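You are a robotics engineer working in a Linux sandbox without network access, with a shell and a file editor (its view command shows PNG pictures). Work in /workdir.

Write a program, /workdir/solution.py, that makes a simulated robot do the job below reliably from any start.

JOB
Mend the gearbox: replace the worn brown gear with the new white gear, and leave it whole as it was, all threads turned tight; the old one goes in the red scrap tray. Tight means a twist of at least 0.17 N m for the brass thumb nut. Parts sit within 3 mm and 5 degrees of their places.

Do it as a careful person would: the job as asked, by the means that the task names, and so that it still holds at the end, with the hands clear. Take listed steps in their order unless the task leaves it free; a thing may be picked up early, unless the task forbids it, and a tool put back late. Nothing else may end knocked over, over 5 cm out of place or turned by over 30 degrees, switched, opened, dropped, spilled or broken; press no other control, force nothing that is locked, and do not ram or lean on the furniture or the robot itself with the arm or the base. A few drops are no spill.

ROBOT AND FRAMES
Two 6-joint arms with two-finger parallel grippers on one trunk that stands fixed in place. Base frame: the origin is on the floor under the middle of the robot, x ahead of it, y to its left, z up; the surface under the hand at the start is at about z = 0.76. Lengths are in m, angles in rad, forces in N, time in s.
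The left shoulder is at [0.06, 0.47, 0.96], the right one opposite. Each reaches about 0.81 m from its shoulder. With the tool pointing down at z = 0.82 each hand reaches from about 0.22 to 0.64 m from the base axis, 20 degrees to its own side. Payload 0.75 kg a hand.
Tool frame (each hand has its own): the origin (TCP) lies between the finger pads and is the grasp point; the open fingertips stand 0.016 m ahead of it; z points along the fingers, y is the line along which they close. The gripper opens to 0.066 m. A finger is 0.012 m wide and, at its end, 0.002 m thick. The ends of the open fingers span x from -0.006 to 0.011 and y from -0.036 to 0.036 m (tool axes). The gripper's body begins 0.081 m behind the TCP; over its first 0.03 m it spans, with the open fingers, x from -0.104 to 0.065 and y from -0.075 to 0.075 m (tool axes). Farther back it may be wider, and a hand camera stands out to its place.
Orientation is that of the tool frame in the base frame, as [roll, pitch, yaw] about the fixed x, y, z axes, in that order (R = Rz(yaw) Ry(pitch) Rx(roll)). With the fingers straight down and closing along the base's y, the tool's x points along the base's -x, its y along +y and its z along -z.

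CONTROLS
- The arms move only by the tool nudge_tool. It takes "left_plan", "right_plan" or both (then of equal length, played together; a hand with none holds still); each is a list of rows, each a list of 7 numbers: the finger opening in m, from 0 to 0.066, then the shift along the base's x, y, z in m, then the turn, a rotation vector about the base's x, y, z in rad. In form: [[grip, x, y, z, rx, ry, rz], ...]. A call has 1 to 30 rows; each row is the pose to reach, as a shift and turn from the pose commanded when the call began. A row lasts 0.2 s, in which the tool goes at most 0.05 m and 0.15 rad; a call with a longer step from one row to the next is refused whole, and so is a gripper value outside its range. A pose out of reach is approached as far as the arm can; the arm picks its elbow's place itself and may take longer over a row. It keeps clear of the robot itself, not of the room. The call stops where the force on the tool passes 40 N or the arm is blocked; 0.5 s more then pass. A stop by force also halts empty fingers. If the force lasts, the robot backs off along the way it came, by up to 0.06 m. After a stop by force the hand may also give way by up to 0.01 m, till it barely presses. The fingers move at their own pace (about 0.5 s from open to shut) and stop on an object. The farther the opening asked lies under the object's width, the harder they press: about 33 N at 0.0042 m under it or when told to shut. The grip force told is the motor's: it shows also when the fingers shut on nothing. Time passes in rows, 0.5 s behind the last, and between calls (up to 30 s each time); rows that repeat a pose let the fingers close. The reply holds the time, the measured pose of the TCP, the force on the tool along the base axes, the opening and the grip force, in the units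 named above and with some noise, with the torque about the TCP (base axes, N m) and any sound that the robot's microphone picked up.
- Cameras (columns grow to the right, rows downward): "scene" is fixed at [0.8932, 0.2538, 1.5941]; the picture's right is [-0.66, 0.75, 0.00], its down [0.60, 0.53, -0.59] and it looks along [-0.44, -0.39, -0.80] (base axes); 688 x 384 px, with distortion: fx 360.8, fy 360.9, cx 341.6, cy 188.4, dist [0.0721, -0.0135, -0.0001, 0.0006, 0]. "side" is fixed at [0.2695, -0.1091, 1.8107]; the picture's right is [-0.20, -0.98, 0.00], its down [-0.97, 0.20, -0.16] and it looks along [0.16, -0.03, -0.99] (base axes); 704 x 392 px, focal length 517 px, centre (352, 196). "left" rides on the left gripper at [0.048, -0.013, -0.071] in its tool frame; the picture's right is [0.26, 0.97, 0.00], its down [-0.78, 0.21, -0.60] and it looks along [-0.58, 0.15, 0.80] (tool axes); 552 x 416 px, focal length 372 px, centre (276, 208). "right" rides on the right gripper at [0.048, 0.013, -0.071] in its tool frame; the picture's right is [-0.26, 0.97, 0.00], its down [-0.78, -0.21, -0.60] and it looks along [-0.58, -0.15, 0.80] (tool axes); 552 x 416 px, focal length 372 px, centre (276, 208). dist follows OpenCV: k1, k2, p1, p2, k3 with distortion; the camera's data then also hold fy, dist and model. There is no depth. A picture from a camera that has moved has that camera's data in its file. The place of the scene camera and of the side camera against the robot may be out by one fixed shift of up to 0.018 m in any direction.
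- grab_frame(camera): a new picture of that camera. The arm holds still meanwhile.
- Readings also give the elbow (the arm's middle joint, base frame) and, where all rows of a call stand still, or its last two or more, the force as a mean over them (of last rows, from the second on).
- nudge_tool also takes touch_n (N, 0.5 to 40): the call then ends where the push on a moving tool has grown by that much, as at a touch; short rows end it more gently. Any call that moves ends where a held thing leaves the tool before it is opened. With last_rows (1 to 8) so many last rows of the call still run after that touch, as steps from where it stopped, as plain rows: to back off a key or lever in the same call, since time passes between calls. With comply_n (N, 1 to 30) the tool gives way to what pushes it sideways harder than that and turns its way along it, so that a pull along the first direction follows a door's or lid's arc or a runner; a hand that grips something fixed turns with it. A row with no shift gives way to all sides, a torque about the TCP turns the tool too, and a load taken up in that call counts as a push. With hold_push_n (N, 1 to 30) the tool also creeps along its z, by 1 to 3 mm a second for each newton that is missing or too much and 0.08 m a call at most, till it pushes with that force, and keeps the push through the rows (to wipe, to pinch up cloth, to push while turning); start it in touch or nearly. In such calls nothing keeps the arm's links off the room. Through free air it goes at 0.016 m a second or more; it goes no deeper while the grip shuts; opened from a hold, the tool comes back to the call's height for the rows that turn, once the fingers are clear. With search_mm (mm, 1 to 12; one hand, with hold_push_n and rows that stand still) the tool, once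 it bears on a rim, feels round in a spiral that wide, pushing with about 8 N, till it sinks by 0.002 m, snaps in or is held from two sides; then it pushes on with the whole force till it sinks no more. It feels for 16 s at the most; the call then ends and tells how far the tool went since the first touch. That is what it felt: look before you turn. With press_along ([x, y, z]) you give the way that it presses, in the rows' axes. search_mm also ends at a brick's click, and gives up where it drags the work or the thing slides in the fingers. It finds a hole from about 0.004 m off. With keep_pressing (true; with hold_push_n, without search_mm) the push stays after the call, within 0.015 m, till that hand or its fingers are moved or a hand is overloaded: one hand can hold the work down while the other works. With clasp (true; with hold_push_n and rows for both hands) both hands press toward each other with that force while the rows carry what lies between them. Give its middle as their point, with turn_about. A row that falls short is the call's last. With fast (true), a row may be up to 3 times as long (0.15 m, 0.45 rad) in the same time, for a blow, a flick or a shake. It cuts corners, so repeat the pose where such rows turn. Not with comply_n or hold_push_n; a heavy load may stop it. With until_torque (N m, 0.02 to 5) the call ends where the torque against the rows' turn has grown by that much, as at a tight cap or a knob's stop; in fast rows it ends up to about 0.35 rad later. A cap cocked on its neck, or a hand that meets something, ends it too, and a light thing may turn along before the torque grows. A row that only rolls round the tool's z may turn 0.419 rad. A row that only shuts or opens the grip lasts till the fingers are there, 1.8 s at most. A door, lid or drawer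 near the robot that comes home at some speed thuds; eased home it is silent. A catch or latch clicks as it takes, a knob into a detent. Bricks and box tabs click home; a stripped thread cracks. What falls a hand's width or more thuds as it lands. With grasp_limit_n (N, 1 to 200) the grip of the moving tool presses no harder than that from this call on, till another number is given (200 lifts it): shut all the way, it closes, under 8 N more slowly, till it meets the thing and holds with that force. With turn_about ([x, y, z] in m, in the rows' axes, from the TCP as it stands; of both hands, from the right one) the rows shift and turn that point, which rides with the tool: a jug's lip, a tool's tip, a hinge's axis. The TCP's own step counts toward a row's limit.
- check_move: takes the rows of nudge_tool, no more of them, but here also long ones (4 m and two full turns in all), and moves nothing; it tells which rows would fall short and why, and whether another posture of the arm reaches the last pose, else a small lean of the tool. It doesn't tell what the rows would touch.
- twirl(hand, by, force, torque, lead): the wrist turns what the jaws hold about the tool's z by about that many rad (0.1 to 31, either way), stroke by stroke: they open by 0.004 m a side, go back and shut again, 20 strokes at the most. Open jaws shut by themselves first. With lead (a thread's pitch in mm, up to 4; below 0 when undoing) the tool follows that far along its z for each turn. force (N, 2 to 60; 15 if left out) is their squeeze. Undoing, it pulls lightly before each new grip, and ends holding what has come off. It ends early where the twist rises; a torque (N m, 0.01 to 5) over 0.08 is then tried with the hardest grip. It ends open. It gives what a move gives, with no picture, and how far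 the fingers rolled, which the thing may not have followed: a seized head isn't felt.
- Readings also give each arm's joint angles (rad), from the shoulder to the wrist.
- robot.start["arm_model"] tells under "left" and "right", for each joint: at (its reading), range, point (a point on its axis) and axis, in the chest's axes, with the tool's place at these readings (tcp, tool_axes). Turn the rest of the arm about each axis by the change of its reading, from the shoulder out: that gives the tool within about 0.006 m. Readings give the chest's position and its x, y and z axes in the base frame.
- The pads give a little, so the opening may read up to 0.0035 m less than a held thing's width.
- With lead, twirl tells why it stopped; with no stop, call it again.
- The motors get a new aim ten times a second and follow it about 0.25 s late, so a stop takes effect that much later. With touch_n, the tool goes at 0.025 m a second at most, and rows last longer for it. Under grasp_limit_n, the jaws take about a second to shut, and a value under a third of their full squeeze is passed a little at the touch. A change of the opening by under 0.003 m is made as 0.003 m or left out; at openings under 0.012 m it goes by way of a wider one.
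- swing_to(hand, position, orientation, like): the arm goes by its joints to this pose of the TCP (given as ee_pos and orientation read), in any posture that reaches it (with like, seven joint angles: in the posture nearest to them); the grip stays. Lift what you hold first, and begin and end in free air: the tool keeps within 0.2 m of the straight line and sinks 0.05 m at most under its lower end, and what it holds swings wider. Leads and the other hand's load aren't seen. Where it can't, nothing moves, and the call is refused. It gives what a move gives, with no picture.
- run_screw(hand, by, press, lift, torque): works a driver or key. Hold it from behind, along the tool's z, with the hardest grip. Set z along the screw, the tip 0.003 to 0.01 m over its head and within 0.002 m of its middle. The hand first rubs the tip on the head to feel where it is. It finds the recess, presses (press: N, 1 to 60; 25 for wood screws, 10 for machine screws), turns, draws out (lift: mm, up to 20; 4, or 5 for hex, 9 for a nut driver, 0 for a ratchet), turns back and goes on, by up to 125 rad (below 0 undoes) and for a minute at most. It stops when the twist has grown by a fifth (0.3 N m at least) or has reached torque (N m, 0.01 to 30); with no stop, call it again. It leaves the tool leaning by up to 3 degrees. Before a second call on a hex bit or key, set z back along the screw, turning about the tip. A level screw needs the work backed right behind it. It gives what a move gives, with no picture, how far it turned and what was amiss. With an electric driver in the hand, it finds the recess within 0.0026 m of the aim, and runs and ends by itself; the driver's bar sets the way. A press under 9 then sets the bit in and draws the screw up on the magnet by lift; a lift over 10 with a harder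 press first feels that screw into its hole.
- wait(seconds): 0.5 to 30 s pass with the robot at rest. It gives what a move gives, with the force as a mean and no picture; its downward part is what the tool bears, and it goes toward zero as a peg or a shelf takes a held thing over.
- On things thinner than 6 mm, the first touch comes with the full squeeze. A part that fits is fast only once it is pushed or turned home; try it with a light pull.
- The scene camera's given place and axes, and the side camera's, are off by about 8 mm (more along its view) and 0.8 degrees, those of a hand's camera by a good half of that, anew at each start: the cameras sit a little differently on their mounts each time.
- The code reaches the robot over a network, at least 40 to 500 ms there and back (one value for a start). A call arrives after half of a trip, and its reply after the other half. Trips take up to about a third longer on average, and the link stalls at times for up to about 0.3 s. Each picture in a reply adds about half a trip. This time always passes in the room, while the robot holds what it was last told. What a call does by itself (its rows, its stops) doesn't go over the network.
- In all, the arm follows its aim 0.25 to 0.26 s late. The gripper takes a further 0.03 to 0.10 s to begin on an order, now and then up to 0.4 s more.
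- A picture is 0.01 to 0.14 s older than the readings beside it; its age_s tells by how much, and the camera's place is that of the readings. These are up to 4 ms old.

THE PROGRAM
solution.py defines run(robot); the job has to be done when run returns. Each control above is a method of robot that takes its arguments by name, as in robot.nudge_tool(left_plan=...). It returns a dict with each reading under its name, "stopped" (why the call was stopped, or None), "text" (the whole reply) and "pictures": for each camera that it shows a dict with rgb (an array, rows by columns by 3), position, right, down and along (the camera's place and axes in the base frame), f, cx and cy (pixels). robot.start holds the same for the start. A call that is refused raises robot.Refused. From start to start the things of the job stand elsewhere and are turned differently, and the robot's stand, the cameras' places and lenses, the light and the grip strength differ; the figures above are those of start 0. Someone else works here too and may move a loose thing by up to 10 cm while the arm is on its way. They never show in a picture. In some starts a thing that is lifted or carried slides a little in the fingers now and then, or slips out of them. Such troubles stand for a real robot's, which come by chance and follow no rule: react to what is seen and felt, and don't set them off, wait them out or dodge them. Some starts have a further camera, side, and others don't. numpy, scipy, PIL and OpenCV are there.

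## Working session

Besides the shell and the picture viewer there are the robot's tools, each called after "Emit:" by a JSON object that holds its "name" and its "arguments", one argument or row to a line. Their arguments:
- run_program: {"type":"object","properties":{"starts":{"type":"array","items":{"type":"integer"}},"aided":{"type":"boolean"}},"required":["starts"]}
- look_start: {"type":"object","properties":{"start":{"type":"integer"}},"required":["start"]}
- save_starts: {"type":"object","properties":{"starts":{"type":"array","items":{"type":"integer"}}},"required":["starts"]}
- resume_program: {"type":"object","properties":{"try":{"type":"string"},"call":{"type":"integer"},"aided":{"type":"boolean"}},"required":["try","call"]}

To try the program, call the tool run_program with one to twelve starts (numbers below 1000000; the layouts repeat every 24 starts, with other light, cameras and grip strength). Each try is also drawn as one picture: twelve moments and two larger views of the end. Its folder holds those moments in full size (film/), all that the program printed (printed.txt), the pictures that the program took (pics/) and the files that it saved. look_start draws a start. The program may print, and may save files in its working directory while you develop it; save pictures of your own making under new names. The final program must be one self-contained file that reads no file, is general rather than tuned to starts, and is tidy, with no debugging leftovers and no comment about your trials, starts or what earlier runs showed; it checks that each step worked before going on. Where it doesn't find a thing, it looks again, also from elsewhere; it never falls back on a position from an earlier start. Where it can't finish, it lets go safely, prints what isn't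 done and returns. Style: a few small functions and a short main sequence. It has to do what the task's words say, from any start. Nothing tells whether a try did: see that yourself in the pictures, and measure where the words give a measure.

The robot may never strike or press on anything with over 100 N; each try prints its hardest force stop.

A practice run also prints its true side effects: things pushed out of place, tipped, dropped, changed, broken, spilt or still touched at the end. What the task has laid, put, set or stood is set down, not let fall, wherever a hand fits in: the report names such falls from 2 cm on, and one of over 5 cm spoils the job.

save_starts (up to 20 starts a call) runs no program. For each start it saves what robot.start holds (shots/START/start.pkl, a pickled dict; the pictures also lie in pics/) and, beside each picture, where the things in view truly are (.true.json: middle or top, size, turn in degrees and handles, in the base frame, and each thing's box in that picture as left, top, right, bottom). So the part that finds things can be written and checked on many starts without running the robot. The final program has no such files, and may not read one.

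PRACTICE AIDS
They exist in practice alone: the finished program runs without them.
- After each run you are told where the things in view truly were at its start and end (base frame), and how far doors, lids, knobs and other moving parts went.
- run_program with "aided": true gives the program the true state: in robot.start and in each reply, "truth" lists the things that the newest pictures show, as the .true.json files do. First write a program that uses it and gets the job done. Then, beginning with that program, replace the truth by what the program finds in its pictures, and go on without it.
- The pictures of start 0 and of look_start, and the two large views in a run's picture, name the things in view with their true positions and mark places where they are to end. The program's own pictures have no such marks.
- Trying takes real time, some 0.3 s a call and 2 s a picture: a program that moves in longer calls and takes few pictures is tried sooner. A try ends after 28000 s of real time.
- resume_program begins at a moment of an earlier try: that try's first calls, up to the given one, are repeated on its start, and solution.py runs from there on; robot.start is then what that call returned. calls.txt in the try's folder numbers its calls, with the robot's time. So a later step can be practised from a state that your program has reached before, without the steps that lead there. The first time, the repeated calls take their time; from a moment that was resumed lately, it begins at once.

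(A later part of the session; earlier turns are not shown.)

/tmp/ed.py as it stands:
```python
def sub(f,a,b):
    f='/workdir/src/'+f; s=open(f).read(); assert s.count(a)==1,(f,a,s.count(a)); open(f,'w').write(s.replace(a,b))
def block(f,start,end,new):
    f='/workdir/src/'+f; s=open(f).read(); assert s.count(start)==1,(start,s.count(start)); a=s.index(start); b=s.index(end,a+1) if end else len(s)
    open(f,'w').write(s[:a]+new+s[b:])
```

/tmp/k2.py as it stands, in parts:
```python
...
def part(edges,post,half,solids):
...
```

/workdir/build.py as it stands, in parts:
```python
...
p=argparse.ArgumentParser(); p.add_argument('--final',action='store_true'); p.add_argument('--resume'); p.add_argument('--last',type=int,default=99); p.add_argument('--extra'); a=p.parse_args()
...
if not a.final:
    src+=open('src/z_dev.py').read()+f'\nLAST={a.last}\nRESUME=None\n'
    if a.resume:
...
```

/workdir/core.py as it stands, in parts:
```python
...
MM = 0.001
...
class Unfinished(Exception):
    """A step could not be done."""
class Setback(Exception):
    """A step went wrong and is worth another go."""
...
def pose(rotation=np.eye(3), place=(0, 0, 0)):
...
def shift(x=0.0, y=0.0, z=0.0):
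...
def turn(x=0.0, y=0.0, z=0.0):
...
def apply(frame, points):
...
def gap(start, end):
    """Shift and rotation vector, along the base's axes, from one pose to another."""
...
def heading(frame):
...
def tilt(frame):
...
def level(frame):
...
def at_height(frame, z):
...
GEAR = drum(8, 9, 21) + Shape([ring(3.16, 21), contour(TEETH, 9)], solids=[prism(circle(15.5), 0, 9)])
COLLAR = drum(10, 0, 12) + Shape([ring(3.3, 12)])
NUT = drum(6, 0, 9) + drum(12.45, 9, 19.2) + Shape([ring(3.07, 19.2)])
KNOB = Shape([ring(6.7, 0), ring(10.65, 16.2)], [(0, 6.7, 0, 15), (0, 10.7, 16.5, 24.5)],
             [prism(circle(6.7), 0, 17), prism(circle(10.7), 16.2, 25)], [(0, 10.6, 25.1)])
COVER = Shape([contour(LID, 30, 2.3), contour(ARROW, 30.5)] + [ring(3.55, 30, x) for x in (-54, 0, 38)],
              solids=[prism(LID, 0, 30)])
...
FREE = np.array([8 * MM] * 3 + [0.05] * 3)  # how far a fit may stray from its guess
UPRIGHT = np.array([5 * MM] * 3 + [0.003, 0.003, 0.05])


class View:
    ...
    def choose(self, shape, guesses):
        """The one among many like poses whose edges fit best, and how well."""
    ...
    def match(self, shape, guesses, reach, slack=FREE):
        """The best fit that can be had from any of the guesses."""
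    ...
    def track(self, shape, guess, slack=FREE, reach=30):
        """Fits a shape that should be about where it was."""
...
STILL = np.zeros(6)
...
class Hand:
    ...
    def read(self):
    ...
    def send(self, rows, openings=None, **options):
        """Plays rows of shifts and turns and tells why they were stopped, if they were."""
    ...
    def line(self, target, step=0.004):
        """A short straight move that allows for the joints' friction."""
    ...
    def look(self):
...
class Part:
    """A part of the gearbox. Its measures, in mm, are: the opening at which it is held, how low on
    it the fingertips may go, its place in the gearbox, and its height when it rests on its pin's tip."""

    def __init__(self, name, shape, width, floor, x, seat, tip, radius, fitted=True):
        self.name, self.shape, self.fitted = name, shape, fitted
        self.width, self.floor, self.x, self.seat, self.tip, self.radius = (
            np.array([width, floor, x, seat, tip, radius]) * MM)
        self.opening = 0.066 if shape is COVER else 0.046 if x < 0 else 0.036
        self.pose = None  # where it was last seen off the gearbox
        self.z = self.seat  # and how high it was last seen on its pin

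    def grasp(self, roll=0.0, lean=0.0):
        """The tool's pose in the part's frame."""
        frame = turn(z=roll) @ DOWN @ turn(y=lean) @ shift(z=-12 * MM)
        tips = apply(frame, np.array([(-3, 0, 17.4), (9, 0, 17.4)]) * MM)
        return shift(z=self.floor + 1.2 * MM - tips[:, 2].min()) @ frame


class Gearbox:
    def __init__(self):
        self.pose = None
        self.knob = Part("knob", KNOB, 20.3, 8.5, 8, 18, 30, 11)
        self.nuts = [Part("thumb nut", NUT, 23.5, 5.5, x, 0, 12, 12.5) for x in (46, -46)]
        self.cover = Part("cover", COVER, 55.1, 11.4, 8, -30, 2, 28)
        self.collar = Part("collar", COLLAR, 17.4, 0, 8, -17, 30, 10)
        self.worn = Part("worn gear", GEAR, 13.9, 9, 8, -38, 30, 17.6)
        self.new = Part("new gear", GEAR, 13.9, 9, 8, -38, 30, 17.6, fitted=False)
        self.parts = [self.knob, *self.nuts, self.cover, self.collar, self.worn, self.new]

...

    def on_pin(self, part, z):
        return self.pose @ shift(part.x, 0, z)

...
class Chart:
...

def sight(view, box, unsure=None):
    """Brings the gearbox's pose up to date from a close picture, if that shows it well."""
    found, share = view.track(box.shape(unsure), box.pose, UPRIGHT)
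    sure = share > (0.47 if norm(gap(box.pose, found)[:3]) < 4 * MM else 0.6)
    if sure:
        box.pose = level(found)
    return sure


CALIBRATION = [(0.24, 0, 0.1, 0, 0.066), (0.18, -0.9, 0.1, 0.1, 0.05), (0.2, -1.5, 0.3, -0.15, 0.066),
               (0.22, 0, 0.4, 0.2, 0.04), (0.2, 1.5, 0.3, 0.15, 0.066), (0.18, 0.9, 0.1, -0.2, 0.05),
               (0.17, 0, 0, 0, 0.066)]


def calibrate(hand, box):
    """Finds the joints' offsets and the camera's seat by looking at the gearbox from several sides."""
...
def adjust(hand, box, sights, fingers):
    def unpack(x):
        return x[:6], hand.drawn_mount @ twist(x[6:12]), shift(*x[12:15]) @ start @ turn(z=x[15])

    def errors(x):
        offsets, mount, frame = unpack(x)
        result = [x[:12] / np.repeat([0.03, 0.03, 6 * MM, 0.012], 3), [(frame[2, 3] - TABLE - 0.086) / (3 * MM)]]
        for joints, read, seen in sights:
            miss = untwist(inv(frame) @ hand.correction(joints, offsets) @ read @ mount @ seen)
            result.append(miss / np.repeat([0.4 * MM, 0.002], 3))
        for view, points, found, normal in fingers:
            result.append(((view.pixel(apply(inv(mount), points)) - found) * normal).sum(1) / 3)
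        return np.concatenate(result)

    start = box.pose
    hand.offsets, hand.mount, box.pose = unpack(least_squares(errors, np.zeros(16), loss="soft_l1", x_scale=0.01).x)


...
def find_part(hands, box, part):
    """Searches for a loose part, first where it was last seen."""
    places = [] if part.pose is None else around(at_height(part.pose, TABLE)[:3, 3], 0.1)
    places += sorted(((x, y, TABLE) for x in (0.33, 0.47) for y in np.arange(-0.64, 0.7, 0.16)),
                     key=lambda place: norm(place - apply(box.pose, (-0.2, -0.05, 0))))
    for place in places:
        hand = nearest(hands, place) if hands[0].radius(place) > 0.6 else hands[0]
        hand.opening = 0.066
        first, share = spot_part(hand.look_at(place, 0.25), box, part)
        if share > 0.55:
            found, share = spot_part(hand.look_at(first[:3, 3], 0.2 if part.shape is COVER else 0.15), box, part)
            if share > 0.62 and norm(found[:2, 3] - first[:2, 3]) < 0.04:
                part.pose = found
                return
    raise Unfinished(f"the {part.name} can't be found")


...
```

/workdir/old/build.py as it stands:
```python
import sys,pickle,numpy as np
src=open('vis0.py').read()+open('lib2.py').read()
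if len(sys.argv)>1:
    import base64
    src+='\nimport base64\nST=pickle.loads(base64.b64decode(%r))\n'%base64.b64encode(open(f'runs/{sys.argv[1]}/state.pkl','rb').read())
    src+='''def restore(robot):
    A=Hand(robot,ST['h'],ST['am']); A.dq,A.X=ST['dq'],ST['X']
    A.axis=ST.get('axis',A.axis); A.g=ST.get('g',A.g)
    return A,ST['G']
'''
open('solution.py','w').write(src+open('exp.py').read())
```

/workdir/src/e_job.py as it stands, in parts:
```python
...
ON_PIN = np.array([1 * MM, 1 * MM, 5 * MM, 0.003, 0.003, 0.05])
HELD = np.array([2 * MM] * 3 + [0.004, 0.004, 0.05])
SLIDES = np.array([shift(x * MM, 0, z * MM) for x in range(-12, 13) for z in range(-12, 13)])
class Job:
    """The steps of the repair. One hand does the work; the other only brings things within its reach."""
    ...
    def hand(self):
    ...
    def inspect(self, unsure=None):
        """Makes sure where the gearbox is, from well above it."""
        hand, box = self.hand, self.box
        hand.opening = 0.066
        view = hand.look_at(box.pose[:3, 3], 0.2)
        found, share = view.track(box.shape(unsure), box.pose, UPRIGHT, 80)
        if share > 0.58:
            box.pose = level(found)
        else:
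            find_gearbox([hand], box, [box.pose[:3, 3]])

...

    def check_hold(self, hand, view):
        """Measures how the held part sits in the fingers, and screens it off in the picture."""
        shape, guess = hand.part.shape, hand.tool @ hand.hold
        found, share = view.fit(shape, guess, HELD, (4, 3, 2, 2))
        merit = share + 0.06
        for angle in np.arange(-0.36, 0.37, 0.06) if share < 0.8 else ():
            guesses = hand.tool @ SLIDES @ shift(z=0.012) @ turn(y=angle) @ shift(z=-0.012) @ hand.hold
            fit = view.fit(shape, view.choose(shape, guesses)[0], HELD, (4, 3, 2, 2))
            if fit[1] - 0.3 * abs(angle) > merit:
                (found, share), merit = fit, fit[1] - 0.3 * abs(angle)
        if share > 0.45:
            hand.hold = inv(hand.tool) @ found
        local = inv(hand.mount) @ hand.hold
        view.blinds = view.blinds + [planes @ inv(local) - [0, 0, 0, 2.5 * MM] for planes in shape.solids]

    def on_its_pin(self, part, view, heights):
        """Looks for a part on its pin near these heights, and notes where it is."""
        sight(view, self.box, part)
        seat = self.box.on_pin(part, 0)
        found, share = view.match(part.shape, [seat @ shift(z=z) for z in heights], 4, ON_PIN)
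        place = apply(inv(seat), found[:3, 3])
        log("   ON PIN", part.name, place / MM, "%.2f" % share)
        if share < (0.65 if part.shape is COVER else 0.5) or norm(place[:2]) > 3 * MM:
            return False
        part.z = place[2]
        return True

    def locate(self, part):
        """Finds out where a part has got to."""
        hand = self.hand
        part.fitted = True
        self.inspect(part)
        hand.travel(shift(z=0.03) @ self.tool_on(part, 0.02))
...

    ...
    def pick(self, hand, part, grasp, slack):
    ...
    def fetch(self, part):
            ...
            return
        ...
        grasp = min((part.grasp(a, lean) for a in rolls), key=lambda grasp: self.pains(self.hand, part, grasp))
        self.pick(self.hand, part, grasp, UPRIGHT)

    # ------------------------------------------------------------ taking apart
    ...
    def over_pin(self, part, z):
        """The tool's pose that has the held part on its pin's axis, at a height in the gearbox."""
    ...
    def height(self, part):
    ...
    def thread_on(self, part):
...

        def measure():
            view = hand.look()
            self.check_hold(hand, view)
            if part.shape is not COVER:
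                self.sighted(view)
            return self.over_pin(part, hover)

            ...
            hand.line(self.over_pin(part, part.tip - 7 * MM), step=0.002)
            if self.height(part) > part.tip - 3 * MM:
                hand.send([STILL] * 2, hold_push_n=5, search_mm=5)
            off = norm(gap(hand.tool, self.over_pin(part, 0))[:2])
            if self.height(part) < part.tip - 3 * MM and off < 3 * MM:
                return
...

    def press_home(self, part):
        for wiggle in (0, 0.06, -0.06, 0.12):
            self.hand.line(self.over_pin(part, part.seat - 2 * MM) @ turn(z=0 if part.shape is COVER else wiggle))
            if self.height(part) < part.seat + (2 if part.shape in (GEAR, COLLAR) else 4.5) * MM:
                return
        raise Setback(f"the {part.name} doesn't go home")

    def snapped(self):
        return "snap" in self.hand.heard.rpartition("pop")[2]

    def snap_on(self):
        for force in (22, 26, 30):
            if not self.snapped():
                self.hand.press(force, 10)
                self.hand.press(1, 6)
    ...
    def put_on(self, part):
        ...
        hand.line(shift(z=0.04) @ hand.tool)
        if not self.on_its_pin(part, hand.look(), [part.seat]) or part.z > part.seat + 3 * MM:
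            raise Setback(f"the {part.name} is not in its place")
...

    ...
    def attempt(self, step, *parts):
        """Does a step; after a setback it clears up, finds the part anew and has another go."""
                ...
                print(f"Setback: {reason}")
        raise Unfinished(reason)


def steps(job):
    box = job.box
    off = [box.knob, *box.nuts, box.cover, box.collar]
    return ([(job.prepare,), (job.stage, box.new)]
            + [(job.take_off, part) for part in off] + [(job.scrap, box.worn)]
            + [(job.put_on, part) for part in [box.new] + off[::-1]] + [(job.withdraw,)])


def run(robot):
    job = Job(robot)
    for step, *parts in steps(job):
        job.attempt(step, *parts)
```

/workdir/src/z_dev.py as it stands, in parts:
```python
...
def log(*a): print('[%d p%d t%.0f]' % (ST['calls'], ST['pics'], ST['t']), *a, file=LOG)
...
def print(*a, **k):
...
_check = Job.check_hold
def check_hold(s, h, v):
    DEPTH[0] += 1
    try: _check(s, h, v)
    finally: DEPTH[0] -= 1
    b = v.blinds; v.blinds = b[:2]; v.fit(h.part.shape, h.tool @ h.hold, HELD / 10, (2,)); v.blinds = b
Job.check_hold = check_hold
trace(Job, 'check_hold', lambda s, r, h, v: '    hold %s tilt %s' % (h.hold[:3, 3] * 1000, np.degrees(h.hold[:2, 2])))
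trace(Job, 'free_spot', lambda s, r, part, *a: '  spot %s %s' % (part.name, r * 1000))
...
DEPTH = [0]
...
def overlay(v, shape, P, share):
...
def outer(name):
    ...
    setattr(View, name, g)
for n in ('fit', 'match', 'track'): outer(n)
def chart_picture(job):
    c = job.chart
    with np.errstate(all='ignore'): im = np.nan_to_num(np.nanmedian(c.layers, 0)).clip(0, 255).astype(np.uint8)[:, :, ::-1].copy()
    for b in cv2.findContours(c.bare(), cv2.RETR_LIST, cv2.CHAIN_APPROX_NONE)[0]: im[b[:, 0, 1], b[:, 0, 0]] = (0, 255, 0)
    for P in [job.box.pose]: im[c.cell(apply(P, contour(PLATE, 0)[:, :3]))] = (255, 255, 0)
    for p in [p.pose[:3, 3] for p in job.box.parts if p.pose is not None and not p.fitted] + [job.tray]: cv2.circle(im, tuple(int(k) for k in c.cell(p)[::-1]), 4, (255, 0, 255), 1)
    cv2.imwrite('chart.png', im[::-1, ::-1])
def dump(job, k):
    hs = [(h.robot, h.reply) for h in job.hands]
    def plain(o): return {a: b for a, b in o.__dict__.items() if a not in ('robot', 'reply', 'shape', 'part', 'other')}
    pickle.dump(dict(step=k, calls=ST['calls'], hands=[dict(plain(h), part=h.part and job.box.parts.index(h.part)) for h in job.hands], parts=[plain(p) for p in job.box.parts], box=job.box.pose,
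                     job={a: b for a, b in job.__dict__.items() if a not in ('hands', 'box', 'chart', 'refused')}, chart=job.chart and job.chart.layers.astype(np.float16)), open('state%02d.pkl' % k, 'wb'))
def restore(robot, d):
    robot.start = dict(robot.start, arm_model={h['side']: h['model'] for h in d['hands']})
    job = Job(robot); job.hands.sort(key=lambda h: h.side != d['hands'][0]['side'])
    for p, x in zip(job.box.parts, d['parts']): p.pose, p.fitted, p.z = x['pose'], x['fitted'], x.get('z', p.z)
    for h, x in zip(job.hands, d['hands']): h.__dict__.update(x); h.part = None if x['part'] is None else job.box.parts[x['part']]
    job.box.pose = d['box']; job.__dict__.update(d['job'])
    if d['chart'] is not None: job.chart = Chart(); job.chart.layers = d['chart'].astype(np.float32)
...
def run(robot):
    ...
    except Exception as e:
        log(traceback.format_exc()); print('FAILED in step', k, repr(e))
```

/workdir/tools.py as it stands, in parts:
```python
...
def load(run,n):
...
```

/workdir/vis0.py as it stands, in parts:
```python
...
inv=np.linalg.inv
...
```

View /workdir/v/a.png

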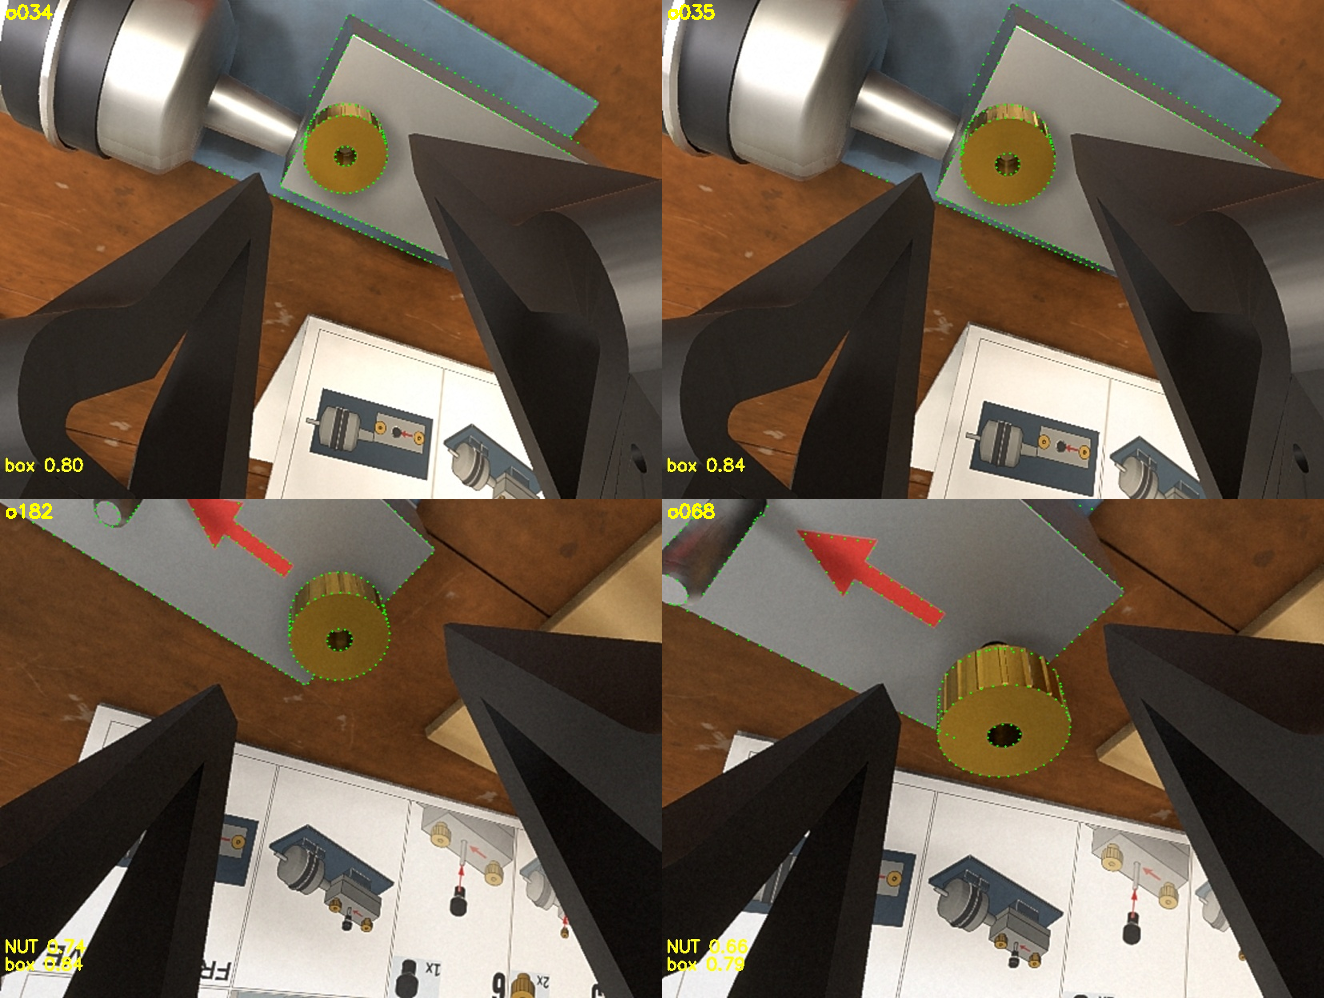

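```bash
cd /workdir; cat > /tmp/e1.py <<'E'
import sys; sys.path.insert(0,'/tmp')
from ed import *
sub('b_view.py','UPRIGHT = np.array([5 * MM] * 3 + [0.003, 0.003, 0.05])\n','UPRIGHT = np.array([5 * MM] * 3 + [0.003, 0.003, 0.05])\nFLAT = UPRIGHT * [1, 1, 0.02, 1, 1, 1]\n')
block('d_find.py','def sight(','CALIBRATION =','''def sight(view, box, unsure=None):
    """Brings the gearbox's pose up to date from a close picture, if that shows it well.
    Such a picture tells little about height, so the known one is kept where it fits."""
    shape = box.shape(unsure)
    found, share = view.track(shape, at_height(box.pose, box.height), UPRIGHT)
    flat = view.fit(shape, at_height(level(found), box.height), FLAT)
    if flat[1] > share - 0.08:
        found, share = flat
    sure = share > (0.47 if norm(gap(box.pose, found)[:2]) < 4 * MM else 0.6)
    if sure:
        box.pose = level(found)
    return sure


''')
sub('d_find.py','''        self.pose = None
        self.knob =''','''        self.pose = self.height = None
        self.knob =''')
sub('d_find.py','''    def on_pin(self, part, z):''','''    def stand_at(self, frame):
        self.pose, self.height = level(frame), frame[2, 3]

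    def on_pin(self, part, z):''')
sub('d_find.py','''                box.pose = level(found)
                return
''','''                return box.stand_at(found)
''')
sub('d_find.py','''    hand.offsets, hand.mount, box.pose = unpack(least_squares(errors, np.zeros(16), loss="soft_l1", x_scale=0.01).x)
''','''    hand.offsets, hand.mount, found = unpack(least_squares(errors, np.zeros(16), loss="soft_l1", x_scale=0.01).x)
    box.stand_at(found)
''')
sub('d_find.py','''    raise Unfinished(f"the {part.name} can't be found")''','''    raise Setback(f"the {part.name} can't be found")''')
sub('d_find.py','''    """A part of the gearbox. Its measures, in mm, are: the opening at which it is held, how low on
    it the fingertips may go, its place in the gearbox, and its height when it rests on its pin's tip."""

    def __init__(self, name, shape, width, floor, x, seat, tip, radius, fitted=True):
        self.name, self.shape, self.fitted = name, shape, fitted
        self.width, self.floor, self.x, self.seat, self.tip, self.radius = (
            np.array([width, floor, x, seat, tip, radius]) * MM)
''','''    """A part of the gearbox. Its measures, in mm, are: the opening at which it is held, how low on it the
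    fingertips may go, its top, its place in the gearbox, and its height when it rests on its pin's tip."""

    def __init__(self, name, shape, width, floor, top, x, seat, tip, fitted=True):
        self.name, self.shape, self.fitted = name, shape, fitted
        self.width, self.floor, self.top, self.x, self.seat, self.tip = np.array([width, floor, top, x, seat, tip]) * MM
''')
block('d_find.py','        self.knob = Part(','        self.parts = [','''        self.knob = Part("knob", KNOB, 20.3, 8.5, 25, 8, 18, 30)
        self.nuts = [Part("thumb nut", NUT, 23.5, 5.5, 19.2, x, 0, 12) for x in (46, -46)]
        self.cover = Part("cover", COVER, 55.1, 11.4, 30, 8, -30, 2)
        self.collar = Part("collar", COLLAR, 17.4, 0, 12, 8, -17, 30)
        self.worn = Part("worn gear", GEAR, 13.9, 9, 21, 8, -38, 30)
        self.new = Part("new gear", GEAR, 13.9, 9, 21, 8, -38, 30, fitted=False)
''')
sub('e_job.py','''        if share > 0.58:
            box.pose = level(found)
''','''        if share > 0.58:
            box.stand_at(found)
''')
block('e_job.py','    def check_hold(','    def locate(','''    def check_hold(self, hand, view):
        """Measures how the held part sits in the fingers, tells whether it could, and screens the part off."""
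        shape, guess = hand.part.shape, hand.tool @ hand.hold
        found, share = view.fit(shape, guess, HELD, (4, 3, 2, 2))
        merit = share + 0.06
        for angle in sorted(np.arange(-13, 14) * 0.06, key=abs) if share < 0.8 else ():
            if abs(angle) > 0.37 and share > 0.55:
                break
            guesses = hand.tool @ SLIDES @ shift(z=0.012) @ turn(y=angle) @ shift(z=-0.012) @ hand.hold
            fit = view.fit(shape, view.choose(shape, guesses)[0], HELD, (4, 3, 2, 2))
            if fit[1] - 0.3 * min(abs(angle), 0.4) > merit:
                (found, share), merit = fit, fit[1] - 0.3 * min(abs(angle), 0.4)
        if share > 0.45:
            hand.hold = inv(hand.tool) @ found
        local = inv(hand.mount) @ hand.hold
        view.blinds = view.blinds + [planes @ inv(local) - [0, 0, 0, 2.5 * MM] for planes in shape.solids]
        return share > 0.45

    def on_its_pin(self, part, view, heights):
        """Looks for a part on its pin near these heights, and notes how high it is."""
        sight(view, self.box, part)
        seat = self.box.on_pin(part, 0)
        slack = ON_PIN * [2, 1, 1, 1, 10, 1] if part.shape is COVER else ON_PIN
        found, share = view.match(part.shape, [seat @ shift(z=z) for z in heights], 4, slack)
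        place = apply(inv(seat), found[:3, 3])
        log("   ON PIN", part.name, place / MM, "%.2f tilt %.1f" % (share, np.degrees(tilt(found))))
        if share < (0.6 if part.shape is COVER else 0.5) or norm(place[:2]) > 3 * MM:
            return False
        part.z = place[2]
        return True

''')
sub('e_job.py','''        self.pick(self.hand, part, grasp, UPRIGHT)
''','''        self.pick(self.hand, part, shift(z=-2.5 * MM * (part.shape is NUT)) @ grasp, UPRIGHT)
''')
sub('e_job.py','''            view = hand.look()
            self.check_hold(hand, view)
            if part.shape is not COVER:''','''            view = hand.look()
            if not self.check_hold(hand, view) or apply(hand.hold, (0, 0, part.top))[2] > 11.5 * MM:
                raise Setback(f"the {part.name} sits badly in the fingers")
            if part.shape is not COVER:''')
sub('e_job.py','''            if self.height(part) > part.tip - 3 * MM:
                hand.send([STILL] * 2, hold_push_n=5, search_mm=5)
            off = norm(gap(hand.tool, self.over_pin(part, 0))[:2])
            if self.height(part) < part.tip - 3 * MM and off < 3 * MM:''','''            if self.height(part) > part.tip - 2.5 * MM:
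                hand.send([STILL] * 2, hold_push_n=5, search_mm=5)
            off = norm(gap(hand.tool, self.over_pin(part, 0))[:2])
            if self.height(part) < part.tip - 2.5 * MM and off < 3 * MM:''')
block('e_job.py','    def press_home(','    def snapped(','''    def press_home(self, part):
        """Lowers the held part onto its seat. A gear is turned a little till its teeth mesh, and
        the cover is drawn away from the motor, whose sleeve would catch its rim."""
        for k, wiggle in enumerate((0, 0.06, -0.06, 0.12)):
            target = self.over_pin(part, part.seat - 2 * MM)
            if part.shape is COVER:
                target = shift(*self.box.pose[:3, 0] * -(2 + k) * MM) @ target
                self.hand.line(shift(z=0.014) @ target)
            self.hand.line(target @ turn(z=0 if part.shape is COVER else wiggle))
            if self.height(part) < part.seat + (4.5 if part.shape is KNOB else 2) * MM:
                return
        raise Setback(f"the {part.name} doesn't go home")

''')
sub('e_job.py','''        if not self.on_its_pin(part, hand.look(), [part.seat]) or part.z > part.seat + 3 * MM:''','''        if not self.on_its_pin(part, hand.look(), [part.seat]) or part.z > part.seat + 2.4 * MM:''')
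block('e_job.py','        raise Unfinished(reason)',None,'''        raise Unfinished(reason)

    def give_up(self):
        for step in (self.free_hands, self.withdraw):
            try:
                step()
            except (Setback, self.refused) as trouble:
                print(f"Setback: {trouble}")


def steps(job):
    box = job.box
    off = [box.knob, *box.nuts, box.cover, box.collar]
    return ([(job.prepare,), (job.stage, box.new)]
            + [(job.take_off, part) for part in off] + [(job.scrap, box.worn)]
            + [(job.put_on, part) for part in [box.new] + off[::-1]] + [(job.withdraw,)])


def run(robot):
    job = Job(robot)
    to_do = steps(job)
    try:
        while to_do:
            job.attempt(*to_do[0])
            to_do.pop(0)
        print("The gearbox is mended.")
    except Unfinished as reason:
        names = [" ".join([step.__name__.replace("_", " ")] + [part.name for part in parts]) for step, *parts in to_do]
        print(f"Stopped because {reason}. Not done: {', '.join(names)}.")
        job.give_up()
''')
sub('z_dev.py','''    try: _check(s, h, v)
''','''    try: ok = _check(s, h, v)
''')
sub('z_dev.py','''v.blinds = b
Job''','''v.blinds = b
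    return ok
Job''')
sub('z_dev.py',"job.box.pose = d['box'];","job.box.stand_at(d['box']);")
sub('z_dev.py','''print('FAILED in step', k, repr(e))
''','''print('FAILED in step', k, repr(e))
        if isinstance(e, Unfinished): job.give_up()
''')
sub('z_dev.py','''for n in ('fit', 'match', 'track'): outer(n)
''','''for n in ('fit', 'match', 'track'): outer(n)
_spot = spot_part
def spot_part(v, box, part):
    DEPTH[0] += 1
    try: r = _spot(v, box, part)
    finally: DEPTH[0] -= 1
    if r[0] is not None: overlay(v, part.shape, *r); log('      spot %s %.2f at %s tilt %.1f' % (part.name, r[1], np.round(r[0][:3, 3] * 1000, 1), np.degrees(tilt(r[0]))))
    return r
_sight = sight
def sight(v, box, unsure=None):
    DEPTH[0] += 1
    try: r = _sight(v, box, unsure)
    finally: DEPTH[0] -= 1
    DEPTH[0] += 1; s = v.fit(box.shape(unsure), box.pose, UPRIGHT * [.01, .01, .01, 1, 1, .01], (2,))[1]; DEPTH[0] -= 1
    overlay(v, box.shape(unsure), box.pose, s); log('      track box %.2f at %s yaw %.1f %s' % (s, np.round(box.pose[:3, 3] * 1000, 1), np.degrees(heading(box.pose)), '' if r else 'UNSURE'))
    return r
''')
E
python /tmp/e1.py && grep -n "\.radius\b" src/*.py | grep -v "hand.radius\|helper.radius\|self.radius(\|\].radius" ; python build.py && python -c "import solution" && cat > /tmp/z2.py <<'E'
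import sys; sys.path.insert(0,'/workdir')
from tools import *
import core,re
core.log=print
for s in (11,12,13,14,15,16,17,19,20,21,22,23):
    run='025_start%d'%s; L=open(f'runs/{run}/log.txt').read()
    z0=np.median([float(x) for x in re.findall(r'track box [\d.]+ at \[\s*\S+\s+\S+\s+([\d.]+)',L)])
    for n in re.findall(r'p(\d+) t\d+\]\s+ON PIN cover',L):
        v,d=load(run,int(n)); job=Job.__new__(Job); box=job.box=Gearbox(); box.stand_at(at_height(d['box'],z0*MM))
        for q,f in zip(box.parts,d['fitted']): q.fitted=f
        print(s,n,end=' '); job.on_its_pin(box.cover,v,[box.cover.seat])
E
python /tmp/z2.py
```

```text
11 125    ON PIN cover [  1.29  -0.63 -26.66] 0.72 tilt 2.8
11 127    ON PIN cover [  0.08  -0.42 -28.57] 0.81 tilt 2.4
12 117    ON PIN cover [  0.76   0.18 -26.68] 0.78 tilt 2.7
12 119    ON PIN cover [  0.88   0.17 -27.3 ] 0.89 tilt 2.7
12 125    ON PIN cover [ -1.02   0.32 -30.11] 0.72 tilt 0.2
13 130    ON PIN cover [  1.26  -0.62 -26.95] 0.86 tilt 2.9
13 132    ON PIN cover [  0.66  -0.44 -28.4 ] 0.90 tilt 2.8
13 138    ON PIN cover [ -0.33   0.57 -30.12] 0.85 tilt 0.1
14 133    ON PIN cover [  0.19   0.21 -28.52] 0.88 tilt 2.6
14 135    ON PIN cover [  0.14   0.82 -28.13] 0.89 tilt 2.5
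14 140    ON PIN cover [ -0.34   0.45 -30.34] 0.84 tilt 0.3
15 139    ON PIN cover [ -0.57  -0.23 -30.47] 0.84 tilt 0.5
16 142    ON PIN cover [  0.99  -0.12 -26.93] 0.88 tilt 2.8
16 144    ON PIN cover [  0.45  -0.   -27.18] 0.90 tilt 2.6
16 150    ON PIN cover [ -0.51   0.16 -30.36] 0.81 tilt 0.3
17 118    ON PIN cover [ -0.91   1.01 -32.12] 0.81 tilt 0.1
19 117    ON PIN cover [ -0.54  -0.63 -30.56] 0.81 tilt 0.2
20 139    ON PIN cover [  1.23  -0.51 -26.85] 0.77 tilt 2.8
20 141    ON PIN cover [  0.43  -0.31 -28.18] 0.90 tilt 2.6
20 146    ON PIN cover [ -0.26   0.32 -30.44] 0.85 tilt 0.3
21 126    ON PIN cover [ -0.44  -0.15 -30.29] 0.83 tilt 0.2
22 125    ON PIN cover [ -0.36  -0.36 -30.03] 0.88 tilt 0.2
23 141    ON PIN cover [  0.87   0.12 -27.08] 0.83 tilt 2.5
23 143    ON PIN cover [  0.43   0.23 -27.66] 0.87 tilt 2.2
23 149    ON PIN cover [  0.    -0.37 -30.47] 0.84 tilt 0.2
```

```bash
cd /workdir; cat > /tmp/e2.py <<'E'
import sys; sys.path.insert(0,'/tmp')
from ed import *
sub('e_job.py','''        part.z = place[2]
''','''        part.z = apply(inv(seat) @ found, (0.045 * (part.shape is COVER), 0, 0))[2]  # a cover may hang at this end
''')
E
python /tmp/e2.py; python build.py; python -c "import solution"
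```

```text
(no output)
```

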